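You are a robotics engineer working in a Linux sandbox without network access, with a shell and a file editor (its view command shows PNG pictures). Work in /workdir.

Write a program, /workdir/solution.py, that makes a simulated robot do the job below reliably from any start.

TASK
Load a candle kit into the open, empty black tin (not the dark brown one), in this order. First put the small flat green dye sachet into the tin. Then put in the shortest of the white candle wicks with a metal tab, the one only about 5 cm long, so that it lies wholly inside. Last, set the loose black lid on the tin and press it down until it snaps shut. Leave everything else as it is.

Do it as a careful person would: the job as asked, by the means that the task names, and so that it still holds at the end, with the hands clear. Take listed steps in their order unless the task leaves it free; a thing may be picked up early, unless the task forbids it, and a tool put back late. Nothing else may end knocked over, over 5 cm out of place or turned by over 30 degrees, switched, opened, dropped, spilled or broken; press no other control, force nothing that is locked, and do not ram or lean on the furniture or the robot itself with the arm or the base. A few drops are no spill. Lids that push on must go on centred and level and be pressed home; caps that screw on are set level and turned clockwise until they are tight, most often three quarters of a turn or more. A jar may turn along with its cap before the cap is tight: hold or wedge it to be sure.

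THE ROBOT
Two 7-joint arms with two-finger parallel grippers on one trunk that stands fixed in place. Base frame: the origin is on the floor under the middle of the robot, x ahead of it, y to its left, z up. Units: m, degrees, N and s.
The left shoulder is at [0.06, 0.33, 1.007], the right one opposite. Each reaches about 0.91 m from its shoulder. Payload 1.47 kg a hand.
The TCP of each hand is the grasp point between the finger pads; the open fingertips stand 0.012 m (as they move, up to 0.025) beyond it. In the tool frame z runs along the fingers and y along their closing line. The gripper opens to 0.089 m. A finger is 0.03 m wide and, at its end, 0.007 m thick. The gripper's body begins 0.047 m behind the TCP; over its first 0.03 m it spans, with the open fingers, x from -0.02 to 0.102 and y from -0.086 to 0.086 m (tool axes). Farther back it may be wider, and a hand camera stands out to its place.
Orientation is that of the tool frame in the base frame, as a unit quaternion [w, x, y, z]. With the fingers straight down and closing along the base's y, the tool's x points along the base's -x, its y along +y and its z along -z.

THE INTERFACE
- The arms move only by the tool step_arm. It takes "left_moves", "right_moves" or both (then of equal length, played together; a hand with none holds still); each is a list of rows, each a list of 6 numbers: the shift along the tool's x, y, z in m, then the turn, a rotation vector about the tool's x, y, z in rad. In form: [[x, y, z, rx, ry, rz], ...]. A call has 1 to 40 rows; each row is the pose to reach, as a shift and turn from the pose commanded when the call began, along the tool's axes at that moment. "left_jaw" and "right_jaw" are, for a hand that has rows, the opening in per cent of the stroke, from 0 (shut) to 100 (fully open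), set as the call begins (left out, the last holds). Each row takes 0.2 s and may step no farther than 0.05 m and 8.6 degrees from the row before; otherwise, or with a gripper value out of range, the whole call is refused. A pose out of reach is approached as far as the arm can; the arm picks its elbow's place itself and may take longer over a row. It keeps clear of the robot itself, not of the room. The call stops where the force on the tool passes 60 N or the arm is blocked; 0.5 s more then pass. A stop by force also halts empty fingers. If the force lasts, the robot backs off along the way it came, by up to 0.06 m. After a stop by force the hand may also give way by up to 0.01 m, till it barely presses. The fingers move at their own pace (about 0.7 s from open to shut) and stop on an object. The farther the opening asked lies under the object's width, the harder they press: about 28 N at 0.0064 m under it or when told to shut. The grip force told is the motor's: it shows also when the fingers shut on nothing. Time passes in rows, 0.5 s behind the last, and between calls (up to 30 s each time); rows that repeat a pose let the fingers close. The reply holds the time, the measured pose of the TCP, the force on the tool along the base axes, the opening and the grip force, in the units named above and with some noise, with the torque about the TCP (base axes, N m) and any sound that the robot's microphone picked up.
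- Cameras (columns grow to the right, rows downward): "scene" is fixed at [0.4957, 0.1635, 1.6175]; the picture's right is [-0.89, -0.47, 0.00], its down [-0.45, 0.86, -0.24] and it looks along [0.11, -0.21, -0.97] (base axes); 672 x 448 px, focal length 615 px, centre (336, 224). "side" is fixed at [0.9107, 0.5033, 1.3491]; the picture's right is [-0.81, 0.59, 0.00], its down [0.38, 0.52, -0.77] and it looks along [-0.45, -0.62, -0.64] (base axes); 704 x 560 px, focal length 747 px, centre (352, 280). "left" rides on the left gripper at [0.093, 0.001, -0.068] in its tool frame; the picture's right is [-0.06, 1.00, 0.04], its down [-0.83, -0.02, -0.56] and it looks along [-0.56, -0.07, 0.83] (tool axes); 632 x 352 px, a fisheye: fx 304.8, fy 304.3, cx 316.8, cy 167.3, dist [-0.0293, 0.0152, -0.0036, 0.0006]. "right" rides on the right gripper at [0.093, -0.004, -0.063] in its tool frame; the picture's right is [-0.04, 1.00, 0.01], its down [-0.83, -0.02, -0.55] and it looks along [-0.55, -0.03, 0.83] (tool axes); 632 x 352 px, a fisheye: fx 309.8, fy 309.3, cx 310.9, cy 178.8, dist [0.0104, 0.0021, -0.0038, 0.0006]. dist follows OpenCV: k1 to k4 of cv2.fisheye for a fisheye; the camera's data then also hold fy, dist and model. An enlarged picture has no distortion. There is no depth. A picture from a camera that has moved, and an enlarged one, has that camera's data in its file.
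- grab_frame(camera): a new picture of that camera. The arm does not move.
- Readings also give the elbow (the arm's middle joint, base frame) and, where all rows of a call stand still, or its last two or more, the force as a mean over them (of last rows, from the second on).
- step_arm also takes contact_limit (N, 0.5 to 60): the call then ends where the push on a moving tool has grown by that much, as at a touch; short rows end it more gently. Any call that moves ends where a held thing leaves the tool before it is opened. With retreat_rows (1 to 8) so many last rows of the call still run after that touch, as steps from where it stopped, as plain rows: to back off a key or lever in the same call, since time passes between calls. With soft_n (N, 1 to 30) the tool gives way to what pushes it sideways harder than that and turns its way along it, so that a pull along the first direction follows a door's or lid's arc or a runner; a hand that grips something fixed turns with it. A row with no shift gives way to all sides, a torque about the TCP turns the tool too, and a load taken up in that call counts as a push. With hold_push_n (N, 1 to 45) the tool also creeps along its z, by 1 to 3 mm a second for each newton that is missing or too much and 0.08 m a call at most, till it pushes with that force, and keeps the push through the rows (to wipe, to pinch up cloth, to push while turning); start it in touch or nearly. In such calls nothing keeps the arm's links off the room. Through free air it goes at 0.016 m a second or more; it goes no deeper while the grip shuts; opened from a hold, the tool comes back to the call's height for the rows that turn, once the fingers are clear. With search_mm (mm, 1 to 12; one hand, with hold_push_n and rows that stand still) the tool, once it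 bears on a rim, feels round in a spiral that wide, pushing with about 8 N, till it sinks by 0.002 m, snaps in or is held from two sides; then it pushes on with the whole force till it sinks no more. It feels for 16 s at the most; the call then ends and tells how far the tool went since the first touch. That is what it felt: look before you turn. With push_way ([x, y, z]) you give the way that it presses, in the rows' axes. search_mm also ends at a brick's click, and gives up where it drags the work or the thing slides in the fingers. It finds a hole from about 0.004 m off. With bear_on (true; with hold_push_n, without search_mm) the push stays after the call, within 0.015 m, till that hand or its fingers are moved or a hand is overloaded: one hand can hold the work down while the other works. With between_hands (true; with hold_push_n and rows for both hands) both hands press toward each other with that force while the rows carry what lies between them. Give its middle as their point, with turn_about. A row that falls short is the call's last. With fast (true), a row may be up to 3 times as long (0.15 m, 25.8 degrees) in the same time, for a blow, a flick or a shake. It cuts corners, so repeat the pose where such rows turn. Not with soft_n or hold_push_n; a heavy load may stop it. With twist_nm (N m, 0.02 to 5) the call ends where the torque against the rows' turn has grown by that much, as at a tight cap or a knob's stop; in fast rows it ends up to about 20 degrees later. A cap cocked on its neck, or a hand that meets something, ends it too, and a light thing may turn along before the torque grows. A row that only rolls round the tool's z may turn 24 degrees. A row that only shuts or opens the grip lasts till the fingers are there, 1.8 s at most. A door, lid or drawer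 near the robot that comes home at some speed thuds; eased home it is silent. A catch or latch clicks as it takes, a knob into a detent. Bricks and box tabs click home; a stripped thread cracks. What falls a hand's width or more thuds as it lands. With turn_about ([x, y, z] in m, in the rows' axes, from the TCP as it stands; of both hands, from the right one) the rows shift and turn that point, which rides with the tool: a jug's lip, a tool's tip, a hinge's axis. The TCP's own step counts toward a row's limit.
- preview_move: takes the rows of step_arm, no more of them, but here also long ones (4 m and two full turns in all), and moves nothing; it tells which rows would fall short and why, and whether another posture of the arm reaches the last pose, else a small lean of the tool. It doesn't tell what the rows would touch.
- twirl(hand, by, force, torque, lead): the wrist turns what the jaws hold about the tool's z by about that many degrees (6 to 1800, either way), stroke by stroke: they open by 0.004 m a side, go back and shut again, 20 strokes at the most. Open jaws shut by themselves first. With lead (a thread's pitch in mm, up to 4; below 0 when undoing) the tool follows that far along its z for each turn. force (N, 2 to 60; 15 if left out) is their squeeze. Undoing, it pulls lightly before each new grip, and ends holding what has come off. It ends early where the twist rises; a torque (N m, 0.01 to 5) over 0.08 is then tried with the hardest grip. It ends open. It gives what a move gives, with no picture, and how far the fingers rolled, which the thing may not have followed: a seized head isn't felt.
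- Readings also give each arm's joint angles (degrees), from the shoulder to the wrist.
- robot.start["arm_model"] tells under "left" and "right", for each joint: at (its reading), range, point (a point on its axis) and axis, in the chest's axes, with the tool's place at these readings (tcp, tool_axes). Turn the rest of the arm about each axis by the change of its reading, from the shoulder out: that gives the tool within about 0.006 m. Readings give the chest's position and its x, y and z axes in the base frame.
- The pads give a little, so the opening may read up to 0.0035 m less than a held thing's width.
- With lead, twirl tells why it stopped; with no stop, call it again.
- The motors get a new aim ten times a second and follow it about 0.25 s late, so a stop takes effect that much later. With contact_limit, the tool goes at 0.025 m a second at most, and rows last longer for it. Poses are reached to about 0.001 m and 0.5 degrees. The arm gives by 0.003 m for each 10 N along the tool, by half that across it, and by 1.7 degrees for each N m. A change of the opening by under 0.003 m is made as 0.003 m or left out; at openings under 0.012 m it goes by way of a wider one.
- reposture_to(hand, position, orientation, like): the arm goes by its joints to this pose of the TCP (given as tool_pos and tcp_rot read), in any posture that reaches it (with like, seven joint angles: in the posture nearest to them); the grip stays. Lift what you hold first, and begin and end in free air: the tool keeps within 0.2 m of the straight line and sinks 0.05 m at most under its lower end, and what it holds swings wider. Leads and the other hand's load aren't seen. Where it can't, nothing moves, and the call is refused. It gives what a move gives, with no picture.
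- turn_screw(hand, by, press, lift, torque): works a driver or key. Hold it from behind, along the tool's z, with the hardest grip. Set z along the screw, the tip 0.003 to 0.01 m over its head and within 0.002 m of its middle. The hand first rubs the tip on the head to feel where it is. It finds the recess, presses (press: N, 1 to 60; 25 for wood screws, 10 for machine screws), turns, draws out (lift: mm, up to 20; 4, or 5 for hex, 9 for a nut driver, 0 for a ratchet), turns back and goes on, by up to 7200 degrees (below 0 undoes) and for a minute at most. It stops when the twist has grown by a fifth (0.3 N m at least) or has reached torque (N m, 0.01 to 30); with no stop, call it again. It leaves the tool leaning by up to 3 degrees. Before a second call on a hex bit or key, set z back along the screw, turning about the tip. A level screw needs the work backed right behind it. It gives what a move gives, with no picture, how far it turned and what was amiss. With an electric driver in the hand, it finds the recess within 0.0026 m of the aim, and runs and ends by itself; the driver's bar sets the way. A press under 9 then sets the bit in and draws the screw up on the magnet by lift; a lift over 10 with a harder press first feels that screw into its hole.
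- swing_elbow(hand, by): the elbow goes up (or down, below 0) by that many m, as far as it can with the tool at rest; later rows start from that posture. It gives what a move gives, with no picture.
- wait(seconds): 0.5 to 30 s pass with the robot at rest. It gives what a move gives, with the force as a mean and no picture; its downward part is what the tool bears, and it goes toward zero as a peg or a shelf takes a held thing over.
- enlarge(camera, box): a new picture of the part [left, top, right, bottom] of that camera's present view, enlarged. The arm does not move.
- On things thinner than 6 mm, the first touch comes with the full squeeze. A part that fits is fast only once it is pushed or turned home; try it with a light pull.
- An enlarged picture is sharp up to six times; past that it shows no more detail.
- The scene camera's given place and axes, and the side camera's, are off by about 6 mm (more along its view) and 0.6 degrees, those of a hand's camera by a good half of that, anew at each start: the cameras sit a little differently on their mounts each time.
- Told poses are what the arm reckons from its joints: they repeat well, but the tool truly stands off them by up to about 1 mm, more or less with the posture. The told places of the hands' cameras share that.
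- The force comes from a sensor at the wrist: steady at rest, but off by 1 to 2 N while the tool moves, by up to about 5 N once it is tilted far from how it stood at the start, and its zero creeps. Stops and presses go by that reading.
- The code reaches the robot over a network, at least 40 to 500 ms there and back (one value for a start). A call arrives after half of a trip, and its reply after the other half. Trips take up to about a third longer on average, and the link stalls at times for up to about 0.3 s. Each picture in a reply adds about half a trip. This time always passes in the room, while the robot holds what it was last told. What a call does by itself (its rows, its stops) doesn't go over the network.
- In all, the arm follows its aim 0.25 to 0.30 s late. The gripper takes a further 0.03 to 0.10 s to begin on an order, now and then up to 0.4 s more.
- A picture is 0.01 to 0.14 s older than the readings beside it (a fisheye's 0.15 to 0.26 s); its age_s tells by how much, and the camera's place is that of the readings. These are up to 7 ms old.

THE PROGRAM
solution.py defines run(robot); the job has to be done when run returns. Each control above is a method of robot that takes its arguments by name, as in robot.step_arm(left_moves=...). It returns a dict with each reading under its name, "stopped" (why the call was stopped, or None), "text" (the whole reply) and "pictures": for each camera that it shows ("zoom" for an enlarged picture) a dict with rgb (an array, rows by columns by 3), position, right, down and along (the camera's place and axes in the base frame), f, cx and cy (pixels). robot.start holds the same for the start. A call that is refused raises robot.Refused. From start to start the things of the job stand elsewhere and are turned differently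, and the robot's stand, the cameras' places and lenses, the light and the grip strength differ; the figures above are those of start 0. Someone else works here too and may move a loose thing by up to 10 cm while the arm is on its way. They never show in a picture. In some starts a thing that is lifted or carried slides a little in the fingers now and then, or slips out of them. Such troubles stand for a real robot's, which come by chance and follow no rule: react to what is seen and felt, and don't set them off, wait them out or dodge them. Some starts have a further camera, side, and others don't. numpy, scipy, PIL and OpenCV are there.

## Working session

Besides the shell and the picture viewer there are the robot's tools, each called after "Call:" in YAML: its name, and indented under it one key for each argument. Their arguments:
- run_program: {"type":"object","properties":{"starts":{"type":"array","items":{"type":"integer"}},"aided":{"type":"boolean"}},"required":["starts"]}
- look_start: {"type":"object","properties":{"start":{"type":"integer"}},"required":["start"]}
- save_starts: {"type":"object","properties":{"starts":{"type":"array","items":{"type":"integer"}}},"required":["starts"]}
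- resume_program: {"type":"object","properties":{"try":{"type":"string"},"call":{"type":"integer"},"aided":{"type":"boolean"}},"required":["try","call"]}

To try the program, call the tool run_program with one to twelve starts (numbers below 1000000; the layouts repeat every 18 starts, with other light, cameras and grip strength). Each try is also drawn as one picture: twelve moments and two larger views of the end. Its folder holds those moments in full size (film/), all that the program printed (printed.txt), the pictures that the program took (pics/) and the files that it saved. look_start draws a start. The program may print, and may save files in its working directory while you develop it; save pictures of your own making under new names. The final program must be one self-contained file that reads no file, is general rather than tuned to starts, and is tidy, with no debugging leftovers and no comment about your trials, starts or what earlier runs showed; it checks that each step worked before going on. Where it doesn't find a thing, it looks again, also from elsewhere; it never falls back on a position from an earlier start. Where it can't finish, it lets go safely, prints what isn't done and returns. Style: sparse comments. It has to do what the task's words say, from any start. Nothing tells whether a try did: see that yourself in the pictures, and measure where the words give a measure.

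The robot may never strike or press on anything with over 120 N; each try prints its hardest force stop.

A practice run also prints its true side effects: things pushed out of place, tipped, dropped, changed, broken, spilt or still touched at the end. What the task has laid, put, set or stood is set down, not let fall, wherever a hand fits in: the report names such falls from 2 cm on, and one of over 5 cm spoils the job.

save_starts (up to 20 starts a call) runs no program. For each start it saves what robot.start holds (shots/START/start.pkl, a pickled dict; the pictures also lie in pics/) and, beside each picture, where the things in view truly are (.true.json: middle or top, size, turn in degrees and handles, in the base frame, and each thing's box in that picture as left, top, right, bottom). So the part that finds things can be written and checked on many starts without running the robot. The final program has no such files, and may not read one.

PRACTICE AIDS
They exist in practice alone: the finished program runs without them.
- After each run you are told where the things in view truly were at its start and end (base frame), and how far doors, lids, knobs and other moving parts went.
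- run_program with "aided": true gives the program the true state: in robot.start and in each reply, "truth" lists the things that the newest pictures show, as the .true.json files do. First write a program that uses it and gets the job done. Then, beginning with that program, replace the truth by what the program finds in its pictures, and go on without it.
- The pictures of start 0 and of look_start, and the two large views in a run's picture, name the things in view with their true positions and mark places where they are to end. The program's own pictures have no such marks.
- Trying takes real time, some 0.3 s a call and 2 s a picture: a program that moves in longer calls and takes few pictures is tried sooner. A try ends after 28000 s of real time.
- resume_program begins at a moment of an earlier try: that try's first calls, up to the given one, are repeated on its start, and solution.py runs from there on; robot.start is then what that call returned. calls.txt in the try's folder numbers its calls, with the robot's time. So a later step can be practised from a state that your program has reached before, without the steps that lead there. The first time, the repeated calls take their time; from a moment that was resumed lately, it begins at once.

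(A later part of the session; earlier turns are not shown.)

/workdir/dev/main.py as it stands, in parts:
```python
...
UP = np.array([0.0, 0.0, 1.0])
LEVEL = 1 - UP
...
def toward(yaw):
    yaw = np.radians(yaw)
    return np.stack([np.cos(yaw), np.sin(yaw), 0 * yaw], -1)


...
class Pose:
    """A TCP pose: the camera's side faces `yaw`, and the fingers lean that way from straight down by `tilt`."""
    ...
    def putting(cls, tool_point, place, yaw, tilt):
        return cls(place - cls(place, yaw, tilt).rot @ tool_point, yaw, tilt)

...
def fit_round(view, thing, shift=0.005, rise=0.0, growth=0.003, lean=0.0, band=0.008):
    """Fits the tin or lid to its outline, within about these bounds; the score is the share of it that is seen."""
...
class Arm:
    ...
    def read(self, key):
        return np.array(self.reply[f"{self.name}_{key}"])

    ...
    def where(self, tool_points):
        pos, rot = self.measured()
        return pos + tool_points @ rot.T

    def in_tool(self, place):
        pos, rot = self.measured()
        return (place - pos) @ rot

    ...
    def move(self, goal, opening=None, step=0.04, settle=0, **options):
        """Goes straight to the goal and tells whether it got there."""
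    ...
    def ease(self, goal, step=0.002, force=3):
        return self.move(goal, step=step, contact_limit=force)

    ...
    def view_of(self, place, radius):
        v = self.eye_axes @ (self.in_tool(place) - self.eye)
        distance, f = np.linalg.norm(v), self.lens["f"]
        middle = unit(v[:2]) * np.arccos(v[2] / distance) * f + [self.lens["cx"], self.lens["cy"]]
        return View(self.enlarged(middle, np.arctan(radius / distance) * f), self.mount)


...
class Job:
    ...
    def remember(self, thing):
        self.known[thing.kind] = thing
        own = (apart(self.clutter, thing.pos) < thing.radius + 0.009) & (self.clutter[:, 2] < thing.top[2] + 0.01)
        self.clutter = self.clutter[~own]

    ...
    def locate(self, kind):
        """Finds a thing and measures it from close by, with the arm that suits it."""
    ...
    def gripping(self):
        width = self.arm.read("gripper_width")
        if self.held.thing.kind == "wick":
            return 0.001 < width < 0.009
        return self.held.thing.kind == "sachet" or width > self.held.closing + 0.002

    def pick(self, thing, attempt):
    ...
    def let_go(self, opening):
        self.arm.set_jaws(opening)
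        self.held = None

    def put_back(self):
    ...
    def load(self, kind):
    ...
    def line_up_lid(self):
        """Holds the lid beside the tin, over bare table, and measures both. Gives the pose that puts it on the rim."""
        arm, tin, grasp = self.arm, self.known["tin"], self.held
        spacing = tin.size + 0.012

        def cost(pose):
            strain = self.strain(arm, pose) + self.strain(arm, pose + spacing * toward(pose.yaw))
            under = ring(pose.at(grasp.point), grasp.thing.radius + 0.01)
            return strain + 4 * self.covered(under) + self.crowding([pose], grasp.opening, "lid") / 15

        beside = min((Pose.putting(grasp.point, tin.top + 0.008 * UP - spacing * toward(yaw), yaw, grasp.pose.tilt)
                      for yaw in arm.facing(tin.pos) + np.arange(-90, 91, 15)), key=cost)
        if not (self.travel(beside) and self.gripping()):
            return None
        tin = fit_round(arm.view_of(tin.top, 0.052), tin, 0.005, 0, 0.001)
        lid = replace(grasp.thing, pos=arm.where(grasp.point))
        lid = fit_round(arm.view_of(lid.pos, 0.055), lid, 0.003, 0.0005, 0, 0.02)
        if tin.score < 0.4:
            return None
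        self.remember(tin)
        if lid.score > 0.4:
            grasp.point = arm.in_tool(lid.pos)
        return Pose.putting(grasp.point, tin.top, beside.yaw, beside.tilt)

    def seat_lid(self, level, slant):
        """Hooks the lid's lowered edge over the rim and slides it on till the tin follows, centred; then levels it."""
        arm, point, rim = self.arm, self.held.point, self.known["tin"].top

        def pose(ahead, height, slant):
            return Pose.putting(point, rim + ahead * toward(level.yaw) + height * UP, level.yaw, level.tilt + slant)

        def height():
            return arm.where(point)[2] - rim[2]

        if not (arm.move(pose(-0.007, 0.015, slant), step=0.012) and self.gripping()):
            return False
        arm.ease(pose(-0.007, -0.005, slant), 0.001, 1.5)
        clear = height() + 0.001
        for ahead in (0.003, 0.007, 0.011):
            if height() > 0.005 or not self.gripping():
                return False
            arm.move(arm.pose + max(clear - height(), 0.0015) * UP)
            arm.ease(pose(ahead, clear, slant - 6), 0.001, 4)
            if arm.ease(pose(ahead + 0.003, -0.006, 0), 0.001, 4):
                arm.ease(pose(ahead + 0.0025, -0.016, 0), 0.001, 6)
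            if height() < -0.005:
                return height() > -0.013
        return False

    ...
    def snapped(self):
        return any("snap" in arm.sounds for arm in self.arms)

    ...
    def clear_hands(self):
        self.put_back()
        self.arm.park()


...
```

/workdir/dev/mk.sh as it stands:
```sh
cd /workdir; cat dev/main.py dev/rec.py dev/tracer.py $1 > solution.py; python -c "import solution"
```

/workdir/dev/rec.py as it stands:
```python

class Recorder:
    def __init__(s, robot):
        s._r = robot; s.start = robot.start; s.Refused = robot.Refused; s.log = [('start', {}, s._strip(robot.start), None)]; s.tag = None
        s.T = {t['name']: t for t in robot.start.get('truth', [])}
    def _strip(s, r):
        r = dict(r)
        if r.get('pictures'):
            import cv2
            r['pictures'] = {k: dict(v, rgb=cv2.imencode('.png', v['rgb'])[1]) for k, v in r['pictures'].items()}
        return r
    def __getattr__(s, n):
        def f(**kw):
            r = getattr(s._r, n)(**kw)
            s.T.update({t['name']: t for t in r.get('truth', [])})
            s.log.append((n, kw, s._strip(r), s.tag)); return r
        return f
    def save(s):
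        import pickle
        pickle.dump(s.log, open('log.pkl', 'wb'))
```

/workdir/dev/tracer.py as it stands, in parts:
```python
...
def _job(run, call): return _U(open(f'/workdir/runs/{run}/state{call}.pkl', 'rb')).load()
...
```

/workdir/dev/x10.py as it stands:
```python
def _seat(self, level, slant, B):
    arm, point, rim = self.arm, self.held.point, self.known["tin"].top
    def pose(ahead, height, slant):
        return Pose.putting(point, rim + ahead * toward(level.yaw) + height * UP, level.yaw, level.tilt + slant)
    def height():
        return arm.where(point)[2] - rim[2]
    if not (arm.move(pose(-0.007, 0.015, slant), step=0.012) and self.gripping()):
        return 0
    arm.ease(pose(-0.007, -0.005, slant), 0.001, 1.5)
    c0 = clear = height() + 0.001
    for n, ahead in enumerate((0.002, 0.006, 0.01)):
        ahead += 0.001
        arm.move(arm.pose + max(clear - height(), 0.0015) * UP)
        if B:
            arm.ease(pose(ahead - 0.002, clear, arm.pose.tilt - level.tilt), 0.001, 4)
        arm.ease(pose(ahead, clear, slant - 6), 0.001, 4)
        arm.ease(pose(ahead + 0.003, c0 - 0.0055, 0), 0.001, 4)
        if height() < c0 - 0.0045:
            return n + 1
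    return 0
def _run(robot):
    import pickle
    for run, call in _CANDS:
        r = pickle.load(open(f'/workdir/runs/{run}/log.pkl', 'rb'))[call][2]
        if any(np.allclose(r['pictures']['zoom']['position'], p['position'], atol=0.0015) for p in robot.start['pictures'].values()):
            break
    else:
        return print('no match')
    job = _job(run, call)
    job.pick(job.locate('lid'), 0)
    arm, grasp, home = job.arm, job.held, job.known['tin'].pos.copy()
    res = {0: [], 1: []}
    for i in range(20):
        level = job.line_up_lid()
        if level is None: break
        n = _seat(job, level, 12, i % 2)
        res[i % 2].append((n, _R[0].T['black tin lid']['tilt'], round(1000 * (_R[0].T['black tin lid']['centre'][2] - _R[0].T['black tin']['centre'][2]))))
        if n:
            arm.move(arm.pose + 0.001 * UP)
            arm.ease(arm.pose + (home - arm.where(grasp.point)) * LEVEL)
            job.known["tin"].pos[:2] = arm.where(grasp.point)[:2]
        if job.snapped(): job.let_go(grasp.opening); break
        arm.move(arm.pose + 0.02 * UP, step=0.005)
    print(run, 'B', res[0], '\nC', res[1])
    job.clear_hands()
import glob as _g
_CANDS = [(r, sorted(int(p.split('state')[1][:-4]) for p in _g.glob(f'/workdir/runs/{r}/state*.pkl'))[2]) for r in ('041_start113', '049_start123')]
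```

```bash
cd /workdir && python3 - <<'E'
s=open('dev/main.py').read()
old='''        lid = fit_round(arm.view_of(lid.pos, 0.055), lid, 0.003, 0.0005, 0, 0.02)
        if tin.score < 0.4:
            return None
        self.remember(tin)
        if lid.score > 0.4:
            grasp.point = arm.in_tool(lid.pos)
        return Pose.putting(grasp.point, tin.top, beside.yaw, beside.tilt)
'''
new='''        lid, droop = fit_round(arm.view_of(lid.pos, 0.055), lid, 0.003, 0.001, 0, 0.1), 0
        if tin.score < 0.4:
            return None
        self.remember(tin)
        if lid.score > 0.4:
            grasp.point = arm.in_tool(lid.pos)
            droop = np.clip(np.degrees(lid.slope) * toward(lid.yaw) @ toward(beside.yaw), -8, 8)
        return Pose.putting(grasp.point, tin.top, beside.yaw, beside.tilt + droop)
'''
assert old in s; s=s.replace(old,new)
old='''            arm.ease(pose(ahead, clear, slant - 6), 0.001, 4)
'''
new='''            arm.ease(pose(ahead - 0.002, clear, arm.pose.tilt - level.tilt), 0.001, 4)
            arm.ease(pose(ahead, clear, slant - 5), 0.001, 4)
'''
assert old in s; s=s.replace(old,new)
open('dev/main.py','w').write(s)
s=open('dev/x10.py').read()
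s=s.replace("        if B:\n            arm.ease(pose(ahead - 0.002","        if 1:\n            arm.ease(pose(ahead - 0.002").replace("slant - 6","slant - 5")
a=s.index("    job.pick(job.locate('lid'), 0)"); b=s.index("import glob as _g")
s=s[:a]+'''    res, home = [], job.known['tin'].pos.copy()
    for k in range(5):
        if not job.pick(job.locate('lid'), 0): continue
        arm, grasp = job.arm, job.held
        for i in range(2):
            level = job.line_up_lid()
            if level is None: res.append(None); break
            lt = _R[0].T['black tin lid']['tilt']
            n = _seat(job, level, 12, 1)
            res.append((n, lt, round(level.tilt - grasp.pose.tilt), _R[0].T['black tin lid']['tilt'], round(1000 * (_R[0].T['black tin lid']['centre'][2] - _R[0].T['black tin']['centre'][2]))))
            if n:
                arm.move(arm.pose + 0.001 * UP)
                arm.ease(arm.pose + (home - arm.where(grasp.point)) * LEVEL)
                job.known["tin"].pos[:2] = arm.where(grasp.point)[:2]
            if job.snapped(): job.let_go(grasp.opening); break
            arm.move(arm.pose + 0.02 * UP, step=0.005)
        if job.snapped(): break
        job.put_back()
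    print(run, res)
    job.clear_hands()
'''+s[b:]
s=s.replace("('041_start113', '049_start123')","('041_start113', '049_start123', '041_start109', '041_start112')")
open('dev/x11.py','w').write(s)
E
sh dev/mk.sh dev/x11.py; python3 -c "import solution; print(solution._CANDS)"
```

```text
[('041_start113', 92), ('049_start123', 68), ('041_start109', 106), ('041_start112', 69)]
```

Call:
resume_program:
  try: "049_start123"
  call: 68
  aided: true

```text
start 123: the program ran to its end; ended at 530 s after 218 calls; force stops 0; side effects: none; picture: runs/052_start123/film.png
truly, at the start (base frame, m): green dye sachet middle [0.672, 0.014, 0.772], turned -169.0 degrees; black tin middle [0.635, -0.168, 0.79], turned 13.0 degrees; very short tabbed candle wick middle [0.544, -0.155, 0.775], turned -14.0 degrees; dark blue rag middle [0.636, -0.305, 0.778], its own corners [[0.544, -0.239, 0.774], [0.594, -0.223, 0.775], [0.737, -0.313, 0.774], [0.712, -0.263, 0.774]], 55% lying open; scale unit key middle [0.658, 0.218, 0.794], slid to -0.0 (shut 0.0, open 0.001); black tin lid middle [0.748, -0.181, 0.777], turned -100.0 degrees; scale tare key middle [0.658, 0.239, 0.794], slid to -0.0 (shut 0.0, open 0.001); white paper serviette middle [0.706, 0.125, 0.773], its own corners [[0.635, 0.16, 0.771], [0.644, 0.167, 0.772], [0.775, 0.165, 0.772], [0.766, 0.171, 0.772]], 53% lying open; scale power key middle [0.659, 0.26, 0.794], slid to -0.0 (shut 0.0, open 0.001)
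truly, at the end (base frame, m): green dye sachet middle [0.637, -0.169, 0.776], turned -176.0 degrees; black tin middle [0.633, -0.168, 0.79], turned 2.0 degrees; very short tabbed candle wick middle [0.638, -0.172, 0.78], turned 8.0 degrees; dark blue rag middle [0.636, -0.305, 0.778], its own corners [[0.544, -0.239, 0.774], [0.594, -0.223, 0.775], [0.737, -0.313, 0.774], [0.712, -0.263, 0.774]], 55% lying open
truly, parts that move: scale unit key slides from 0 (shut) to 1 (open) mm: -0 at the start, -0 to -0 on the way, -0 at the end; scale tare key slides from 0 (shut) to 1 (open) mm: -0 at the start, -0 to -0 on the way, -0 at the end; scale power key slides from 0 (shut) to 1 (open) mm: -0 at the start, -0 to -0 on the way, -0 at the end; thermometer unit key slides from 0 (shut) to 1 (open) mm: -0 at the start, -0 to -0 on the way, -0 at the end; thermometer power key slides from 0 (shut) to 1 (open) mm: -0 at the start, -0 to -0 on the way, -0 at the end; lighter button slides from 0 (shut) to 4 (open) mm: -0 at the start, -0 to -0 on the way, -0 at the end
049_start123 [(1, 1, 0, 0, 18), (1, 0, 0, 0, 18), (1, 0, 0, 0, 18), (1, 0, 0, 0, 19), (1, 0, 0, 0, 20), (1, 0, 0, 0, 19), (1, 0, 0, 0, 18), (1, 0, 0, 0, 18), (1, 0, 0, 0, 18), (1, 2, 2, 5, 19)]
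calls 219 picks 5 lineups 10 presses 0 tucks 0 drags 0
```

```bash
cd /workdir && python3 - <<'E'
s=open('dev/x11.py').read()
s=s.replace("for k in range(5):","for k in range(2):").replace("        for i in range(2):\n            level = job.line_up_lid()\n","        p0 = grasp.pose\n        for d in (4, 8, -4, -7, 11):\n            grasp.pose = replace(p0, tilt=p0.tilt - d)\n            level = job.line_up_lid()\n").replace("        job.put_back()\n","        grasp.pose = p0\n        job.put_back()\n").replace("res.append((n, lt,","res.append((d, n, lt,")
open('dev/x12.py','w').write(s)
E
sh dev/mk.sh dev/x12.py
```

```text
(no output)
```

Call:
resume_program:
  try: "049_start123"
  call: 68
  aided: true

```text
start 123: the program ran to its end; ended at 434 s after 179 calls; force stops 0; side effects: none; picture: runs/053_start123/film.png
truly, at the start (base frame, m): green dye sachet middle [0.672, 0.014, 0.772], turned -169.0 degrees; black tin middle [0.635, -0.168, 0.79], turned 13.0 degrees; very short tabbed candle wick middle [0.544, -0.155, 0.775], turned -14.0 degrees; dark blue rag middle [0.636, -0.305, 0.778], its own corners [[0.544, -0.239, 0.774], [0.594, -0.223, 0.775], [0.737, -0.313, 0.774], [0.712, -0.263, 0.774]], 55% lying open; scale unit key middle [0.658, 0.218, 0.794], slid to -0.0 (shut 0.0, open 0.001); black tin lid middle [0.748, -0.181, 0.777], turned -100.0 degrees; scale tare key middle [0.658, 0.239, 0.794], slid to -0.0 (shut 0.0, open 0.001); white paper serviette middle [0.706, 0.125, 0.773], its own corners [[0.635, 0.16, 0.771], [0.644, 0.167, 0.772], [0.775, 0.165, 0.772], [0.766, 0.171, 0.772]], 53% lying open; scale power key middle [0.659, 0.26, 0.794], slid to -0.0 (shut 0.0, open 0.001)
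truly, at the end (base frame, m): green dye sachet middle [0.646, -0.168, 0.776], turned -173.0 degrees; black tin middle [0.651, -0.167, 0.79], turned 3.0 degrees; very short tabbed candle wick middle [0.653, -0.171, 0.779], turned 8.0 degrees; dark blue rag middle [0.636, -0.305, 0.778], its own corners [[0.544, -0.239, 0.774], [0.594, -0.223, 0.775], [0.737, -0.313, 0.774], [0.712, -0.263, 0.774]], 55% lying open
truly, parts that move: scale unit key slides from 0 (shut) to 1 (open) mm: -0 at the start, -0 to -0 on the way, -0 at the end; scale tare key slides from 0 (shut) to 1 (open) mm: -0 at the start, -0 to -0 on the way, -0 at the end; scale power key slides from 0 (shut) to 1 (open) mm: -0 at the start, -0 to -0 on the way, -0 at the end; thermometer unit key slides from 0 (shut) to 1 (open) mm: -0 at the start, -0 to -0 on the way, -0 at the end; thermometer power key slides from 0 (shut) to 1 (open) mm: -0 at the start, -0 to -0 on the way, -0 at the end; lighter button slides from 0 (shut) to 4 (open) mm: -0 at the start, -0 to -0 on the way, -0 at the end
049_start123 [(4, 1, 4, 4, 1, 20), (8, 1, 8, 8, 0, 20), (-4, 1, 1, -1, 1, 19), (-7, 1, 4, -4, 1, 19), (11, 1, 14, 8, 6, 21), (4, 1, 6, 6, 0, 19), (8, 1, 10, 8, 2, 19), (-4, 1, 3, 2, 0, 19), (-7, 1, 4, 8, 4, 19), (11, 0, 21, 8, 6, 25)]
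calls 180 picks 2 lineups 10 presses 0 tucks 0 drags 0
```

Call:
resume_program:
  try: "041_start113"
  call: 92
  aided: true

```text
start 113: the program ran to its end; ended at 480 s after 173 calls; force stops 0; side effects: none; picture: runs/054_start113/film.png
truly, at the start (base frame, m): green dye sachet middle [0.622, 0.064, 0.678], turned -63.0 degrees; black tin middle [0.583, -0.041, 0.693], turned 41.0 degrees; very short tabbed candle wick middle [0.646, 0.109, 0.68], turned 81.0 degrees; dark blue rag middle [0.68, -0.267, 0.683], its own corners [[0.598, -0.21, 0.679], [0.641, -0.196, 0.68], [0.767, -0.272, 0.679], [0.745, -0.229, 0.679]], 55% lying open; scale power key middle [0.671, 0.247, 0.697], slid to -0.0 (shut 0.0, open 0.001); scale tare key middle [0.676, 0.229, 0.697], slid to -0.0 (shut 0.0, open 0.001); scale unit key middle [0.682, 0.212, 0.697], slid to -0.0 (shut 0.0, open 0.001); black tin lid middle [0.774, -0.163, 0.682], turned -90.0 degrees
truly, at the end (base frame, m): green dye sachet middle [0.581, -0.037, 0.681], turned -34.0 degrees; black tin middle [0.583, -0.039, 0.693], turned 52.0 degrees; very short tabbed candle wick middle [0.579, -0.039, 0.684], turned 159.0 degrees; dark blue rag middle [0.68, -0.267, 0.683], its own corners [[0.598, -0.21, 0.679], [0.641, -0.196, 0.68], [0.767, -0.272, 0.679], [0.745, -0.229, 0.679]], 55% lying open
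truly, parts that move: scale power key slides from 0 (shut) to 1 (open) mm: -0 at the start, -0 to -0 on the way, -0 at the end; scale tare key slides from 0 (shut) to 1 (open) mm: -0 at the start, -0 to -0 on the way, -0 at the end; scale unit key slides from 0 (shut) to 1 (open) mm: -0 at the start, -0 to -0 on the way, -0 at the end; thermometer power key slides from 0 (shut) to 1 (open) mm: -0 at the start, -0 to -0 on the way, -0 at the end; thermometer unit key slides from 0 (shut) to 1 (open) mm: -0 at the start, -0 to -0 on the way, -0 at the end
041_start113 [(4, 0, 4, 4, 4, 20), (8, 1, 4, 8, 1, 16), (-4, 2, 1, -5, 1, 15), (-7, 1, 1, -8, 1, 16), (11, 1, 9, 8, 1, 16), (4, 1, 5, 5, 0, 16), (8, 1, 9, 8, 1, 17), (-4, 1, 1, -3, 1, 16), (-7, 1, 1, -6, 0, 17), (11, 1, 12, 8, 4, 16)]
calls 174 picks 2 lineups 10 presses 0 tucks 0 drags 0
```

```bash
cd /workdir && python3 - <<'E'
import pickle, numpy as np, re
for run in ('042_start113','044_start113','045_start113','046_start110','047_start107','048_start95','050_start113','052_start123','053_start123','054_start113'):
    L=pickle.load(open(f'runs/{run}/log.pkl','rb')); tr=open(f'runs/{run}/trace.txt').read()
    cs=[int(m[1]) for m in re.finditer(r'(\d+)\s+=line_up_lid',tr)]
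    T={}; rel={}
    for i,(n,kw,r,tag) in enumerate(L):
        T.update({t['name']:t for t in r.get('truth',[])})
        if 'black tin lid' in T and 'black tin' in T: rel[i]=T['black tin lid']['yaw']-T['black tin']['yaw']
    print(run,[(round(rel[c]%360), b-c) for c,b in zip(cs,cs[1:]+[cs[-1]])])
E
```

```text
042_start113 [(228, 0)]
044_start113 [(344, 17), (343, 14), (343, 14), (339, 14), (335, 11), (334, 17), (335, 17), (334, 17), (335, 11), (334, 0)]
045_start113 [(344, 11), (344, 11), (344, 17), (342, 14), (336, 11), (335, 11), (335, 11), (334, 11), (335, 11), (335, 0)]
046_start110 [(310, 14), (309, 11), (309, 11), (309, 11), (309, 11), (308, 11), (309, 11), (308, 11), (309, 11), (309, 11), (309, 11), (309, 11), (309, 11), (309, 0)]
047_start107 [(79, 11), (92, 11), (80, 11), (78, 11), (80, 11), (94, 14), (79, 11), (77, 11), (77, 11), (78, 11), (77, 11), (78, 11), (92, 14), (78, 0)]
048_start95 [(229, 11), (334, 11), (335, 11), (335, 11), (335, 11), (334, 11), (335, 11), (334, 11), (334, 11), (335, 11), (335, 11), (335, 11), (334, 11), (334, 0)]
050_start113 [(344, 14), (340, 12), (338, 11), (336, 12), (334, 11), (334, 12), (335, 11), (335, 12), (334, 11), (334, 12), (334, 11), (334, 12), (334, 11), (334, 12), (334, 11), (334, 12), (334, 11), (334, 12), (334, 11), (335, 0)]
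052_start123 [(223, 14), (226, 29), (225, 14), (226, 29), (228, 14), (231, 29), (231, 14), (232, 29), (232, 14), (232, 0)]
053_start123 [(223, 14), (226, 14), (224, 14), (225, 14), (227, 29), (228, 14), (231, 14), (231, 14), (231, 14), (234, 0)]
054_start113 [(344, 18), (343, 12), (341, 16), (342, 12), (341, 31), (338, 12), (335, 12), (338, 12), (335, 12), (334, 0)]
```

```bash
cd /workdir && cat > dev/x13.py <<'E'
def _seat(self, level, slant, B):
    arm, point, rim = self.arm, self.held.point, self.known["tin"].top
    def pose(ahead, height, slant, twist=0):
        return Pose.putting(point, rim + ahead * toward(level.yaw) + height * UP, level.yaw + twist, level.tilt + slant)
    def height():
        return arm.where(point)[2] - rim[2]
    if not (arm.move(pose(-0.007, 0.015, slant), step=0.012, settle=2) and self.gripping()):
        return 0
    T = _R[0].T
    off = (12.86 - (T['black tin lid']['yaw'] - T['black tin']['yaw']) + 12.86) % 25.714 - 12.86
    level = replace(level, yaw=level.yaw + off)
    arm.move(pose(-0.007, 0.015, slant), step=0.012, settle=2)
    self.rel = round((T['black tin lid']['yaw'] - T['black tin']['yaw']) % 25.714)
    arm.ease(pose(-0.007, -0.005, slant), 0.001, 1.5)
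    clear = height() + 0.001
    for n, (ahead, twist) in enumerate(((0.003, 0), (0.007, 9 * B), (0.011, -9 * B))):
        arm.move(arm.pose + max(clear - height(), 0.0015) * UP)
        arm.ease(pose(ahead - 0.002, clear, arm.pose.tilt - level.tilt, twist), 0.001, 4)
        arm.ease(pose(ahead, clear, slant - 5, twist), 0.001, 4)
        arm.ease(pose(ahead + 0.003, clear - 0.0055, 0, twist), 0.001, 4)
        if height() < clear - 0.0045:
            return n + 1
    return 0
def _run(robot):
    import pickle
    for run, call in _CANDS:
        r = pickle.load(open(f'/workdir/runs/{run}/log.pkl', 'rb'))[call][2]
        if any(np.allclose(r['pictures']['zoom']['position'], p['position'], atol=0.0015) for p in robot.start['pictures'].values()):
            break
    else:
        return print('no match')
    job = _job(run, call)
    job.pick(job.locate('lid'), 0)
    arm, grasp, home = job.arm, job.held, job.known['tin'].pos.copy()
    res = {0: [], 1: []}
    for i in range(16):
        level = job.line_up_lid()
        if level is None: break
        n = _seat(job, level, 12, i % 2)
        res[i % 2].append((n, job.rel, round(1000 * (_R[0].T['black tin lid']['centre'][2] - _R[0].T['black tin']['centre'][2]))))
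        if n:
            arm.move(arm.pose + 0.001 * UP)
            arm.ease(arm.pose + (home - arm.where(grasp.point)) * LEVEL)
            job.known["tin"].pos[:2] = arm.where(grasp.point)[:2]
        if job.snapped(): job.let_go(grasp.opening); break
        arm.move(arm.pose + 0.02 * UP, step=0.005)
    print(run, 'plain', res[0], '\ntwist', res[1])
    job.clear_hands()
_CANDS = [('041_start113', 92), ('049_start123', 68), ('041_start107', 112), ('041_start110', 96)]
E
sh dev/mk.sh dev/x13.py
```

```text
(no output)
```

Call:
resume_program:
  try: "041_start113"
  call: 92
  aided: true

```text
start 113: the program ran to its end; ended at 624 s after 275 calls; force stops 0; side effects: none; picture: runs/055_start113/film.png
truly, at the start (base frame, m): green dye sachet middle [0.622, 0.064, 0.678], turned -63.0 degrees; black tin middle [0.583, -0.041, 0.693], turned 41.0 degrees; very short tabbed candle wick middle [0.646, 0.109, 0.68], turned 81.0 degrees; dark blue rag middle [0.68, -0.267, 0.683], its own corners [[0.598, -0.21, 0.679], [0.641, -0.196, 0.68], [0.767, -0.272, 0.679], [0.745, -0.229, 0.679]], 55% lying open; scale power key middle [0.671, 0.247, 0.697], slid to -0.0 (shut 0.0, open 0.001); scale tare key middle [0.676, 0.229, 0.697], slid to -0.0 (shut 0.0, open 0.001); scale unit key middle [0.682, 0.212, 0.697], slid to -0.0 (shut 0.0, open 0.001); black tin lid middle [0.774, -0.163, 0.682], turned -90.0 degrees
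truly, at the end (base frame, m): green dye sachet middle [0.581, -0.042, 0.681], turned -52.0 degrees; black tin middle [0.582, -0.04, 0.693], turned 46.0 degrees; very short tabbed candle wick middle [0.579, -0.038, 0.684], turned 140.0 degrees; dark blue rag middle [0.68, -0.267, 0.683], its own corners [[0.598, -0.21, 0.679], [0.641, -0.196, 0.68], [0.767, -0.272, 0.679], [0.745, -0.229, 0.679]], 55% lying open
truly, parts that move: scale power key slides from 0 (shut) to 1 (open) mm: -0 at the start, -0 to -0 on the way, -0 at the end; scale tare key slides from 0 (shut) to 1 (open) mm: -0 at the start, -0 to -0 on the way, -0 at the end; scale unit key slides from 0 (shut) to 1 (open) mm: -0 at the start, -0 to -0 on the way, -0 at the end; thermometer power key slides from 0 (shut) to 1 (open) mm: -0 at the start, -0 to -0 on the way, -0 at the end; thermometer unit key slides from 0 (shut) to 1 (open) mm: -0 at the start, -0 to -0 on the way, -0 at the end
041_start113 plain [(1, 13, 16), (2, 13, 15), (1, 13, 16), (2, 13, 15), (2, 13, 15), (1, 13, 16), (1, 14, 16), (1, 12, 16)] 
twist [(2, 13, 15), (2, 13, 15), (0, 13, 21), (2, 13, 15), (2, 13, 16), (2, 13, 15), (2, 14, 15), (1, 12, 16)]
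calls 276 picks 1 lineups 16 presses 0 tucks 0 drags 0
```

Call:
resume_program:
  try: "041_start110"
  call: 96
  aided: true

```text
start 110: the program ran to its end; ended at 643 s after 253 calls; force stops 0; side effects: none; picture: runs/056_start110/film.png
truly, at the start (base frame, m): green dye sachet middle [0.684, -0.02, 0.768], turned 29.0 degrees; black tin middle [0.665, -0.13, 0.785], turned 48.0 degrees; very short tabbed candle wick middle [0.622, 0.077, 0.77], turned 2.0 degrees
truly, at the end (base frame, m): green dye sachet middle [0.666, -0.133, 0.772], turned 32.0 degrees; black tin middle [0.665, -0.129, 0.785], turned 35.0 degrees; very short tabbed candle wick middle [0.668, -0.133, 0.775], turned -45.0 degrees
truly, parts that move: thermometer unit key slides from 0 (shut) to 1 (open) mm: -0 at the start, -0 to -0 on the way, -0 at the end; scale unit key slides from 0 (shut) to 1 (open) mm: -0 at the start, -0 to -0 on the way, -0 at the end; scale tare key slides from 0 (shut) to 1 (open) mm: -0 at the start, -0 to -0 on the way, -0 at the end; scale power key slides from 0 (shut) to 1 (open) mm: -0 at the start, -0 to -0 on the way, -0 at the end
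041_start110 plain [(1, 12, 19), (1, 12, 19), (1, 13, 19), (2, 12, 18), (2, 12, 17), (1, 13, 19), (1, 13, 18), (1, 12, 18)] 
twist [(2, 12, 16), (1, 12, 19), (1, 12, 19), (2, 13, 17), (1, 13, 18), (2, 12, 17), (1, 12, 19), (2, 12, 17)]
calls 254 picks 1 lineups 16 presses 0 tucks 0 drags 0
```

```bash
cd /workdir && diff dev/main_041.py dev/main.py; awk 'length>120' dev/main.py | wc -l; python3 -m pyflakes dev/main.py 2>&1 | head; cp dev/main.py dev/main_057.py; cp dev/main.py solution.py; python3 -c "import solution"; grep -nE "open\(|pickle|truth|imwrite|print\(" solution.py
```

```text
374c374,376
<     return replace(thing, pos=thing.pos + (x * spread)[:3], size=thing.size + 2 * x[3] * growth, score=score)
---
>     fall = thing.slope * toward(thing.yaw)[:2] + lean * x[4:]
>     return Thing(thing.kind, thing.pos + (x * spread)[:3], thing.size + 2 * x[3] * growth, score,
>                  heading(fall), slope=np.linalg.norm(fall))
900c902
<         if arm.read("grip_force") < 2:
---
>         if arm.read("grip_force") < 4:
1019c1021
<         lid = fit_round(arm.view_of(lid.pos, 0.055), lid, 0.003, 0.0005, 0, 0.02)
---
>         lid, droop = fit_round(arm.view_of(lid.pos, 0.055), lid, 0.003, 0.001, 0, 0.1), 0
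1025c1027,1028
<         return Pose.putting(grasp.point, tin.top, beside.yaw, beside.tilt)
---
>             droop = np.clip(np.degrees(lid.slope) * toward(lid.yaw) @ toward(beside.yaw), -8, 8)
>         return Pose.putting(grasp.point, tin.top, beside.yaw, beside.tilt + droop)
1040c1043,1044
<         for ahead in (0.002, 0.006, 0.01):
---
>         clear = height() + 0.001
>         for ahead in (0.003, 0.007, 0.011):
1043,1045c1047,1049
<             clear, slant = height() + 0.001, arm.pose.tilt - level.tilt
<             arm.move(arm.pose + 0.001 * UP)
<             arm.ease(pose(ahead, clear, slant), 0.001, 4)
---
>             arm.move(arm.pose + max(clear - height(), 0.0015) * UP)
>             arm.ease(pose(ahead - 0.002, clear, arm.pose.tilt - level.tilt), 0.001, 4)
>             arm.ease(pose(ahead, clear, slant - 5), 0.001, 4)
1058c1062
<             if self.seat_lid(level, slant):
---
>             if self.seat_lid(level, slant) or self.snapped():
0
python3.13: No module named pyflakes
1170:            print(f"Stopped: {trouble}. Not done: {'; '.join(name for name, _ in steps[done:-1] or steps[-1:])}.")
1174:    print("The sachet and the wick are in the tin, and its lid has snapped shut.")
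```

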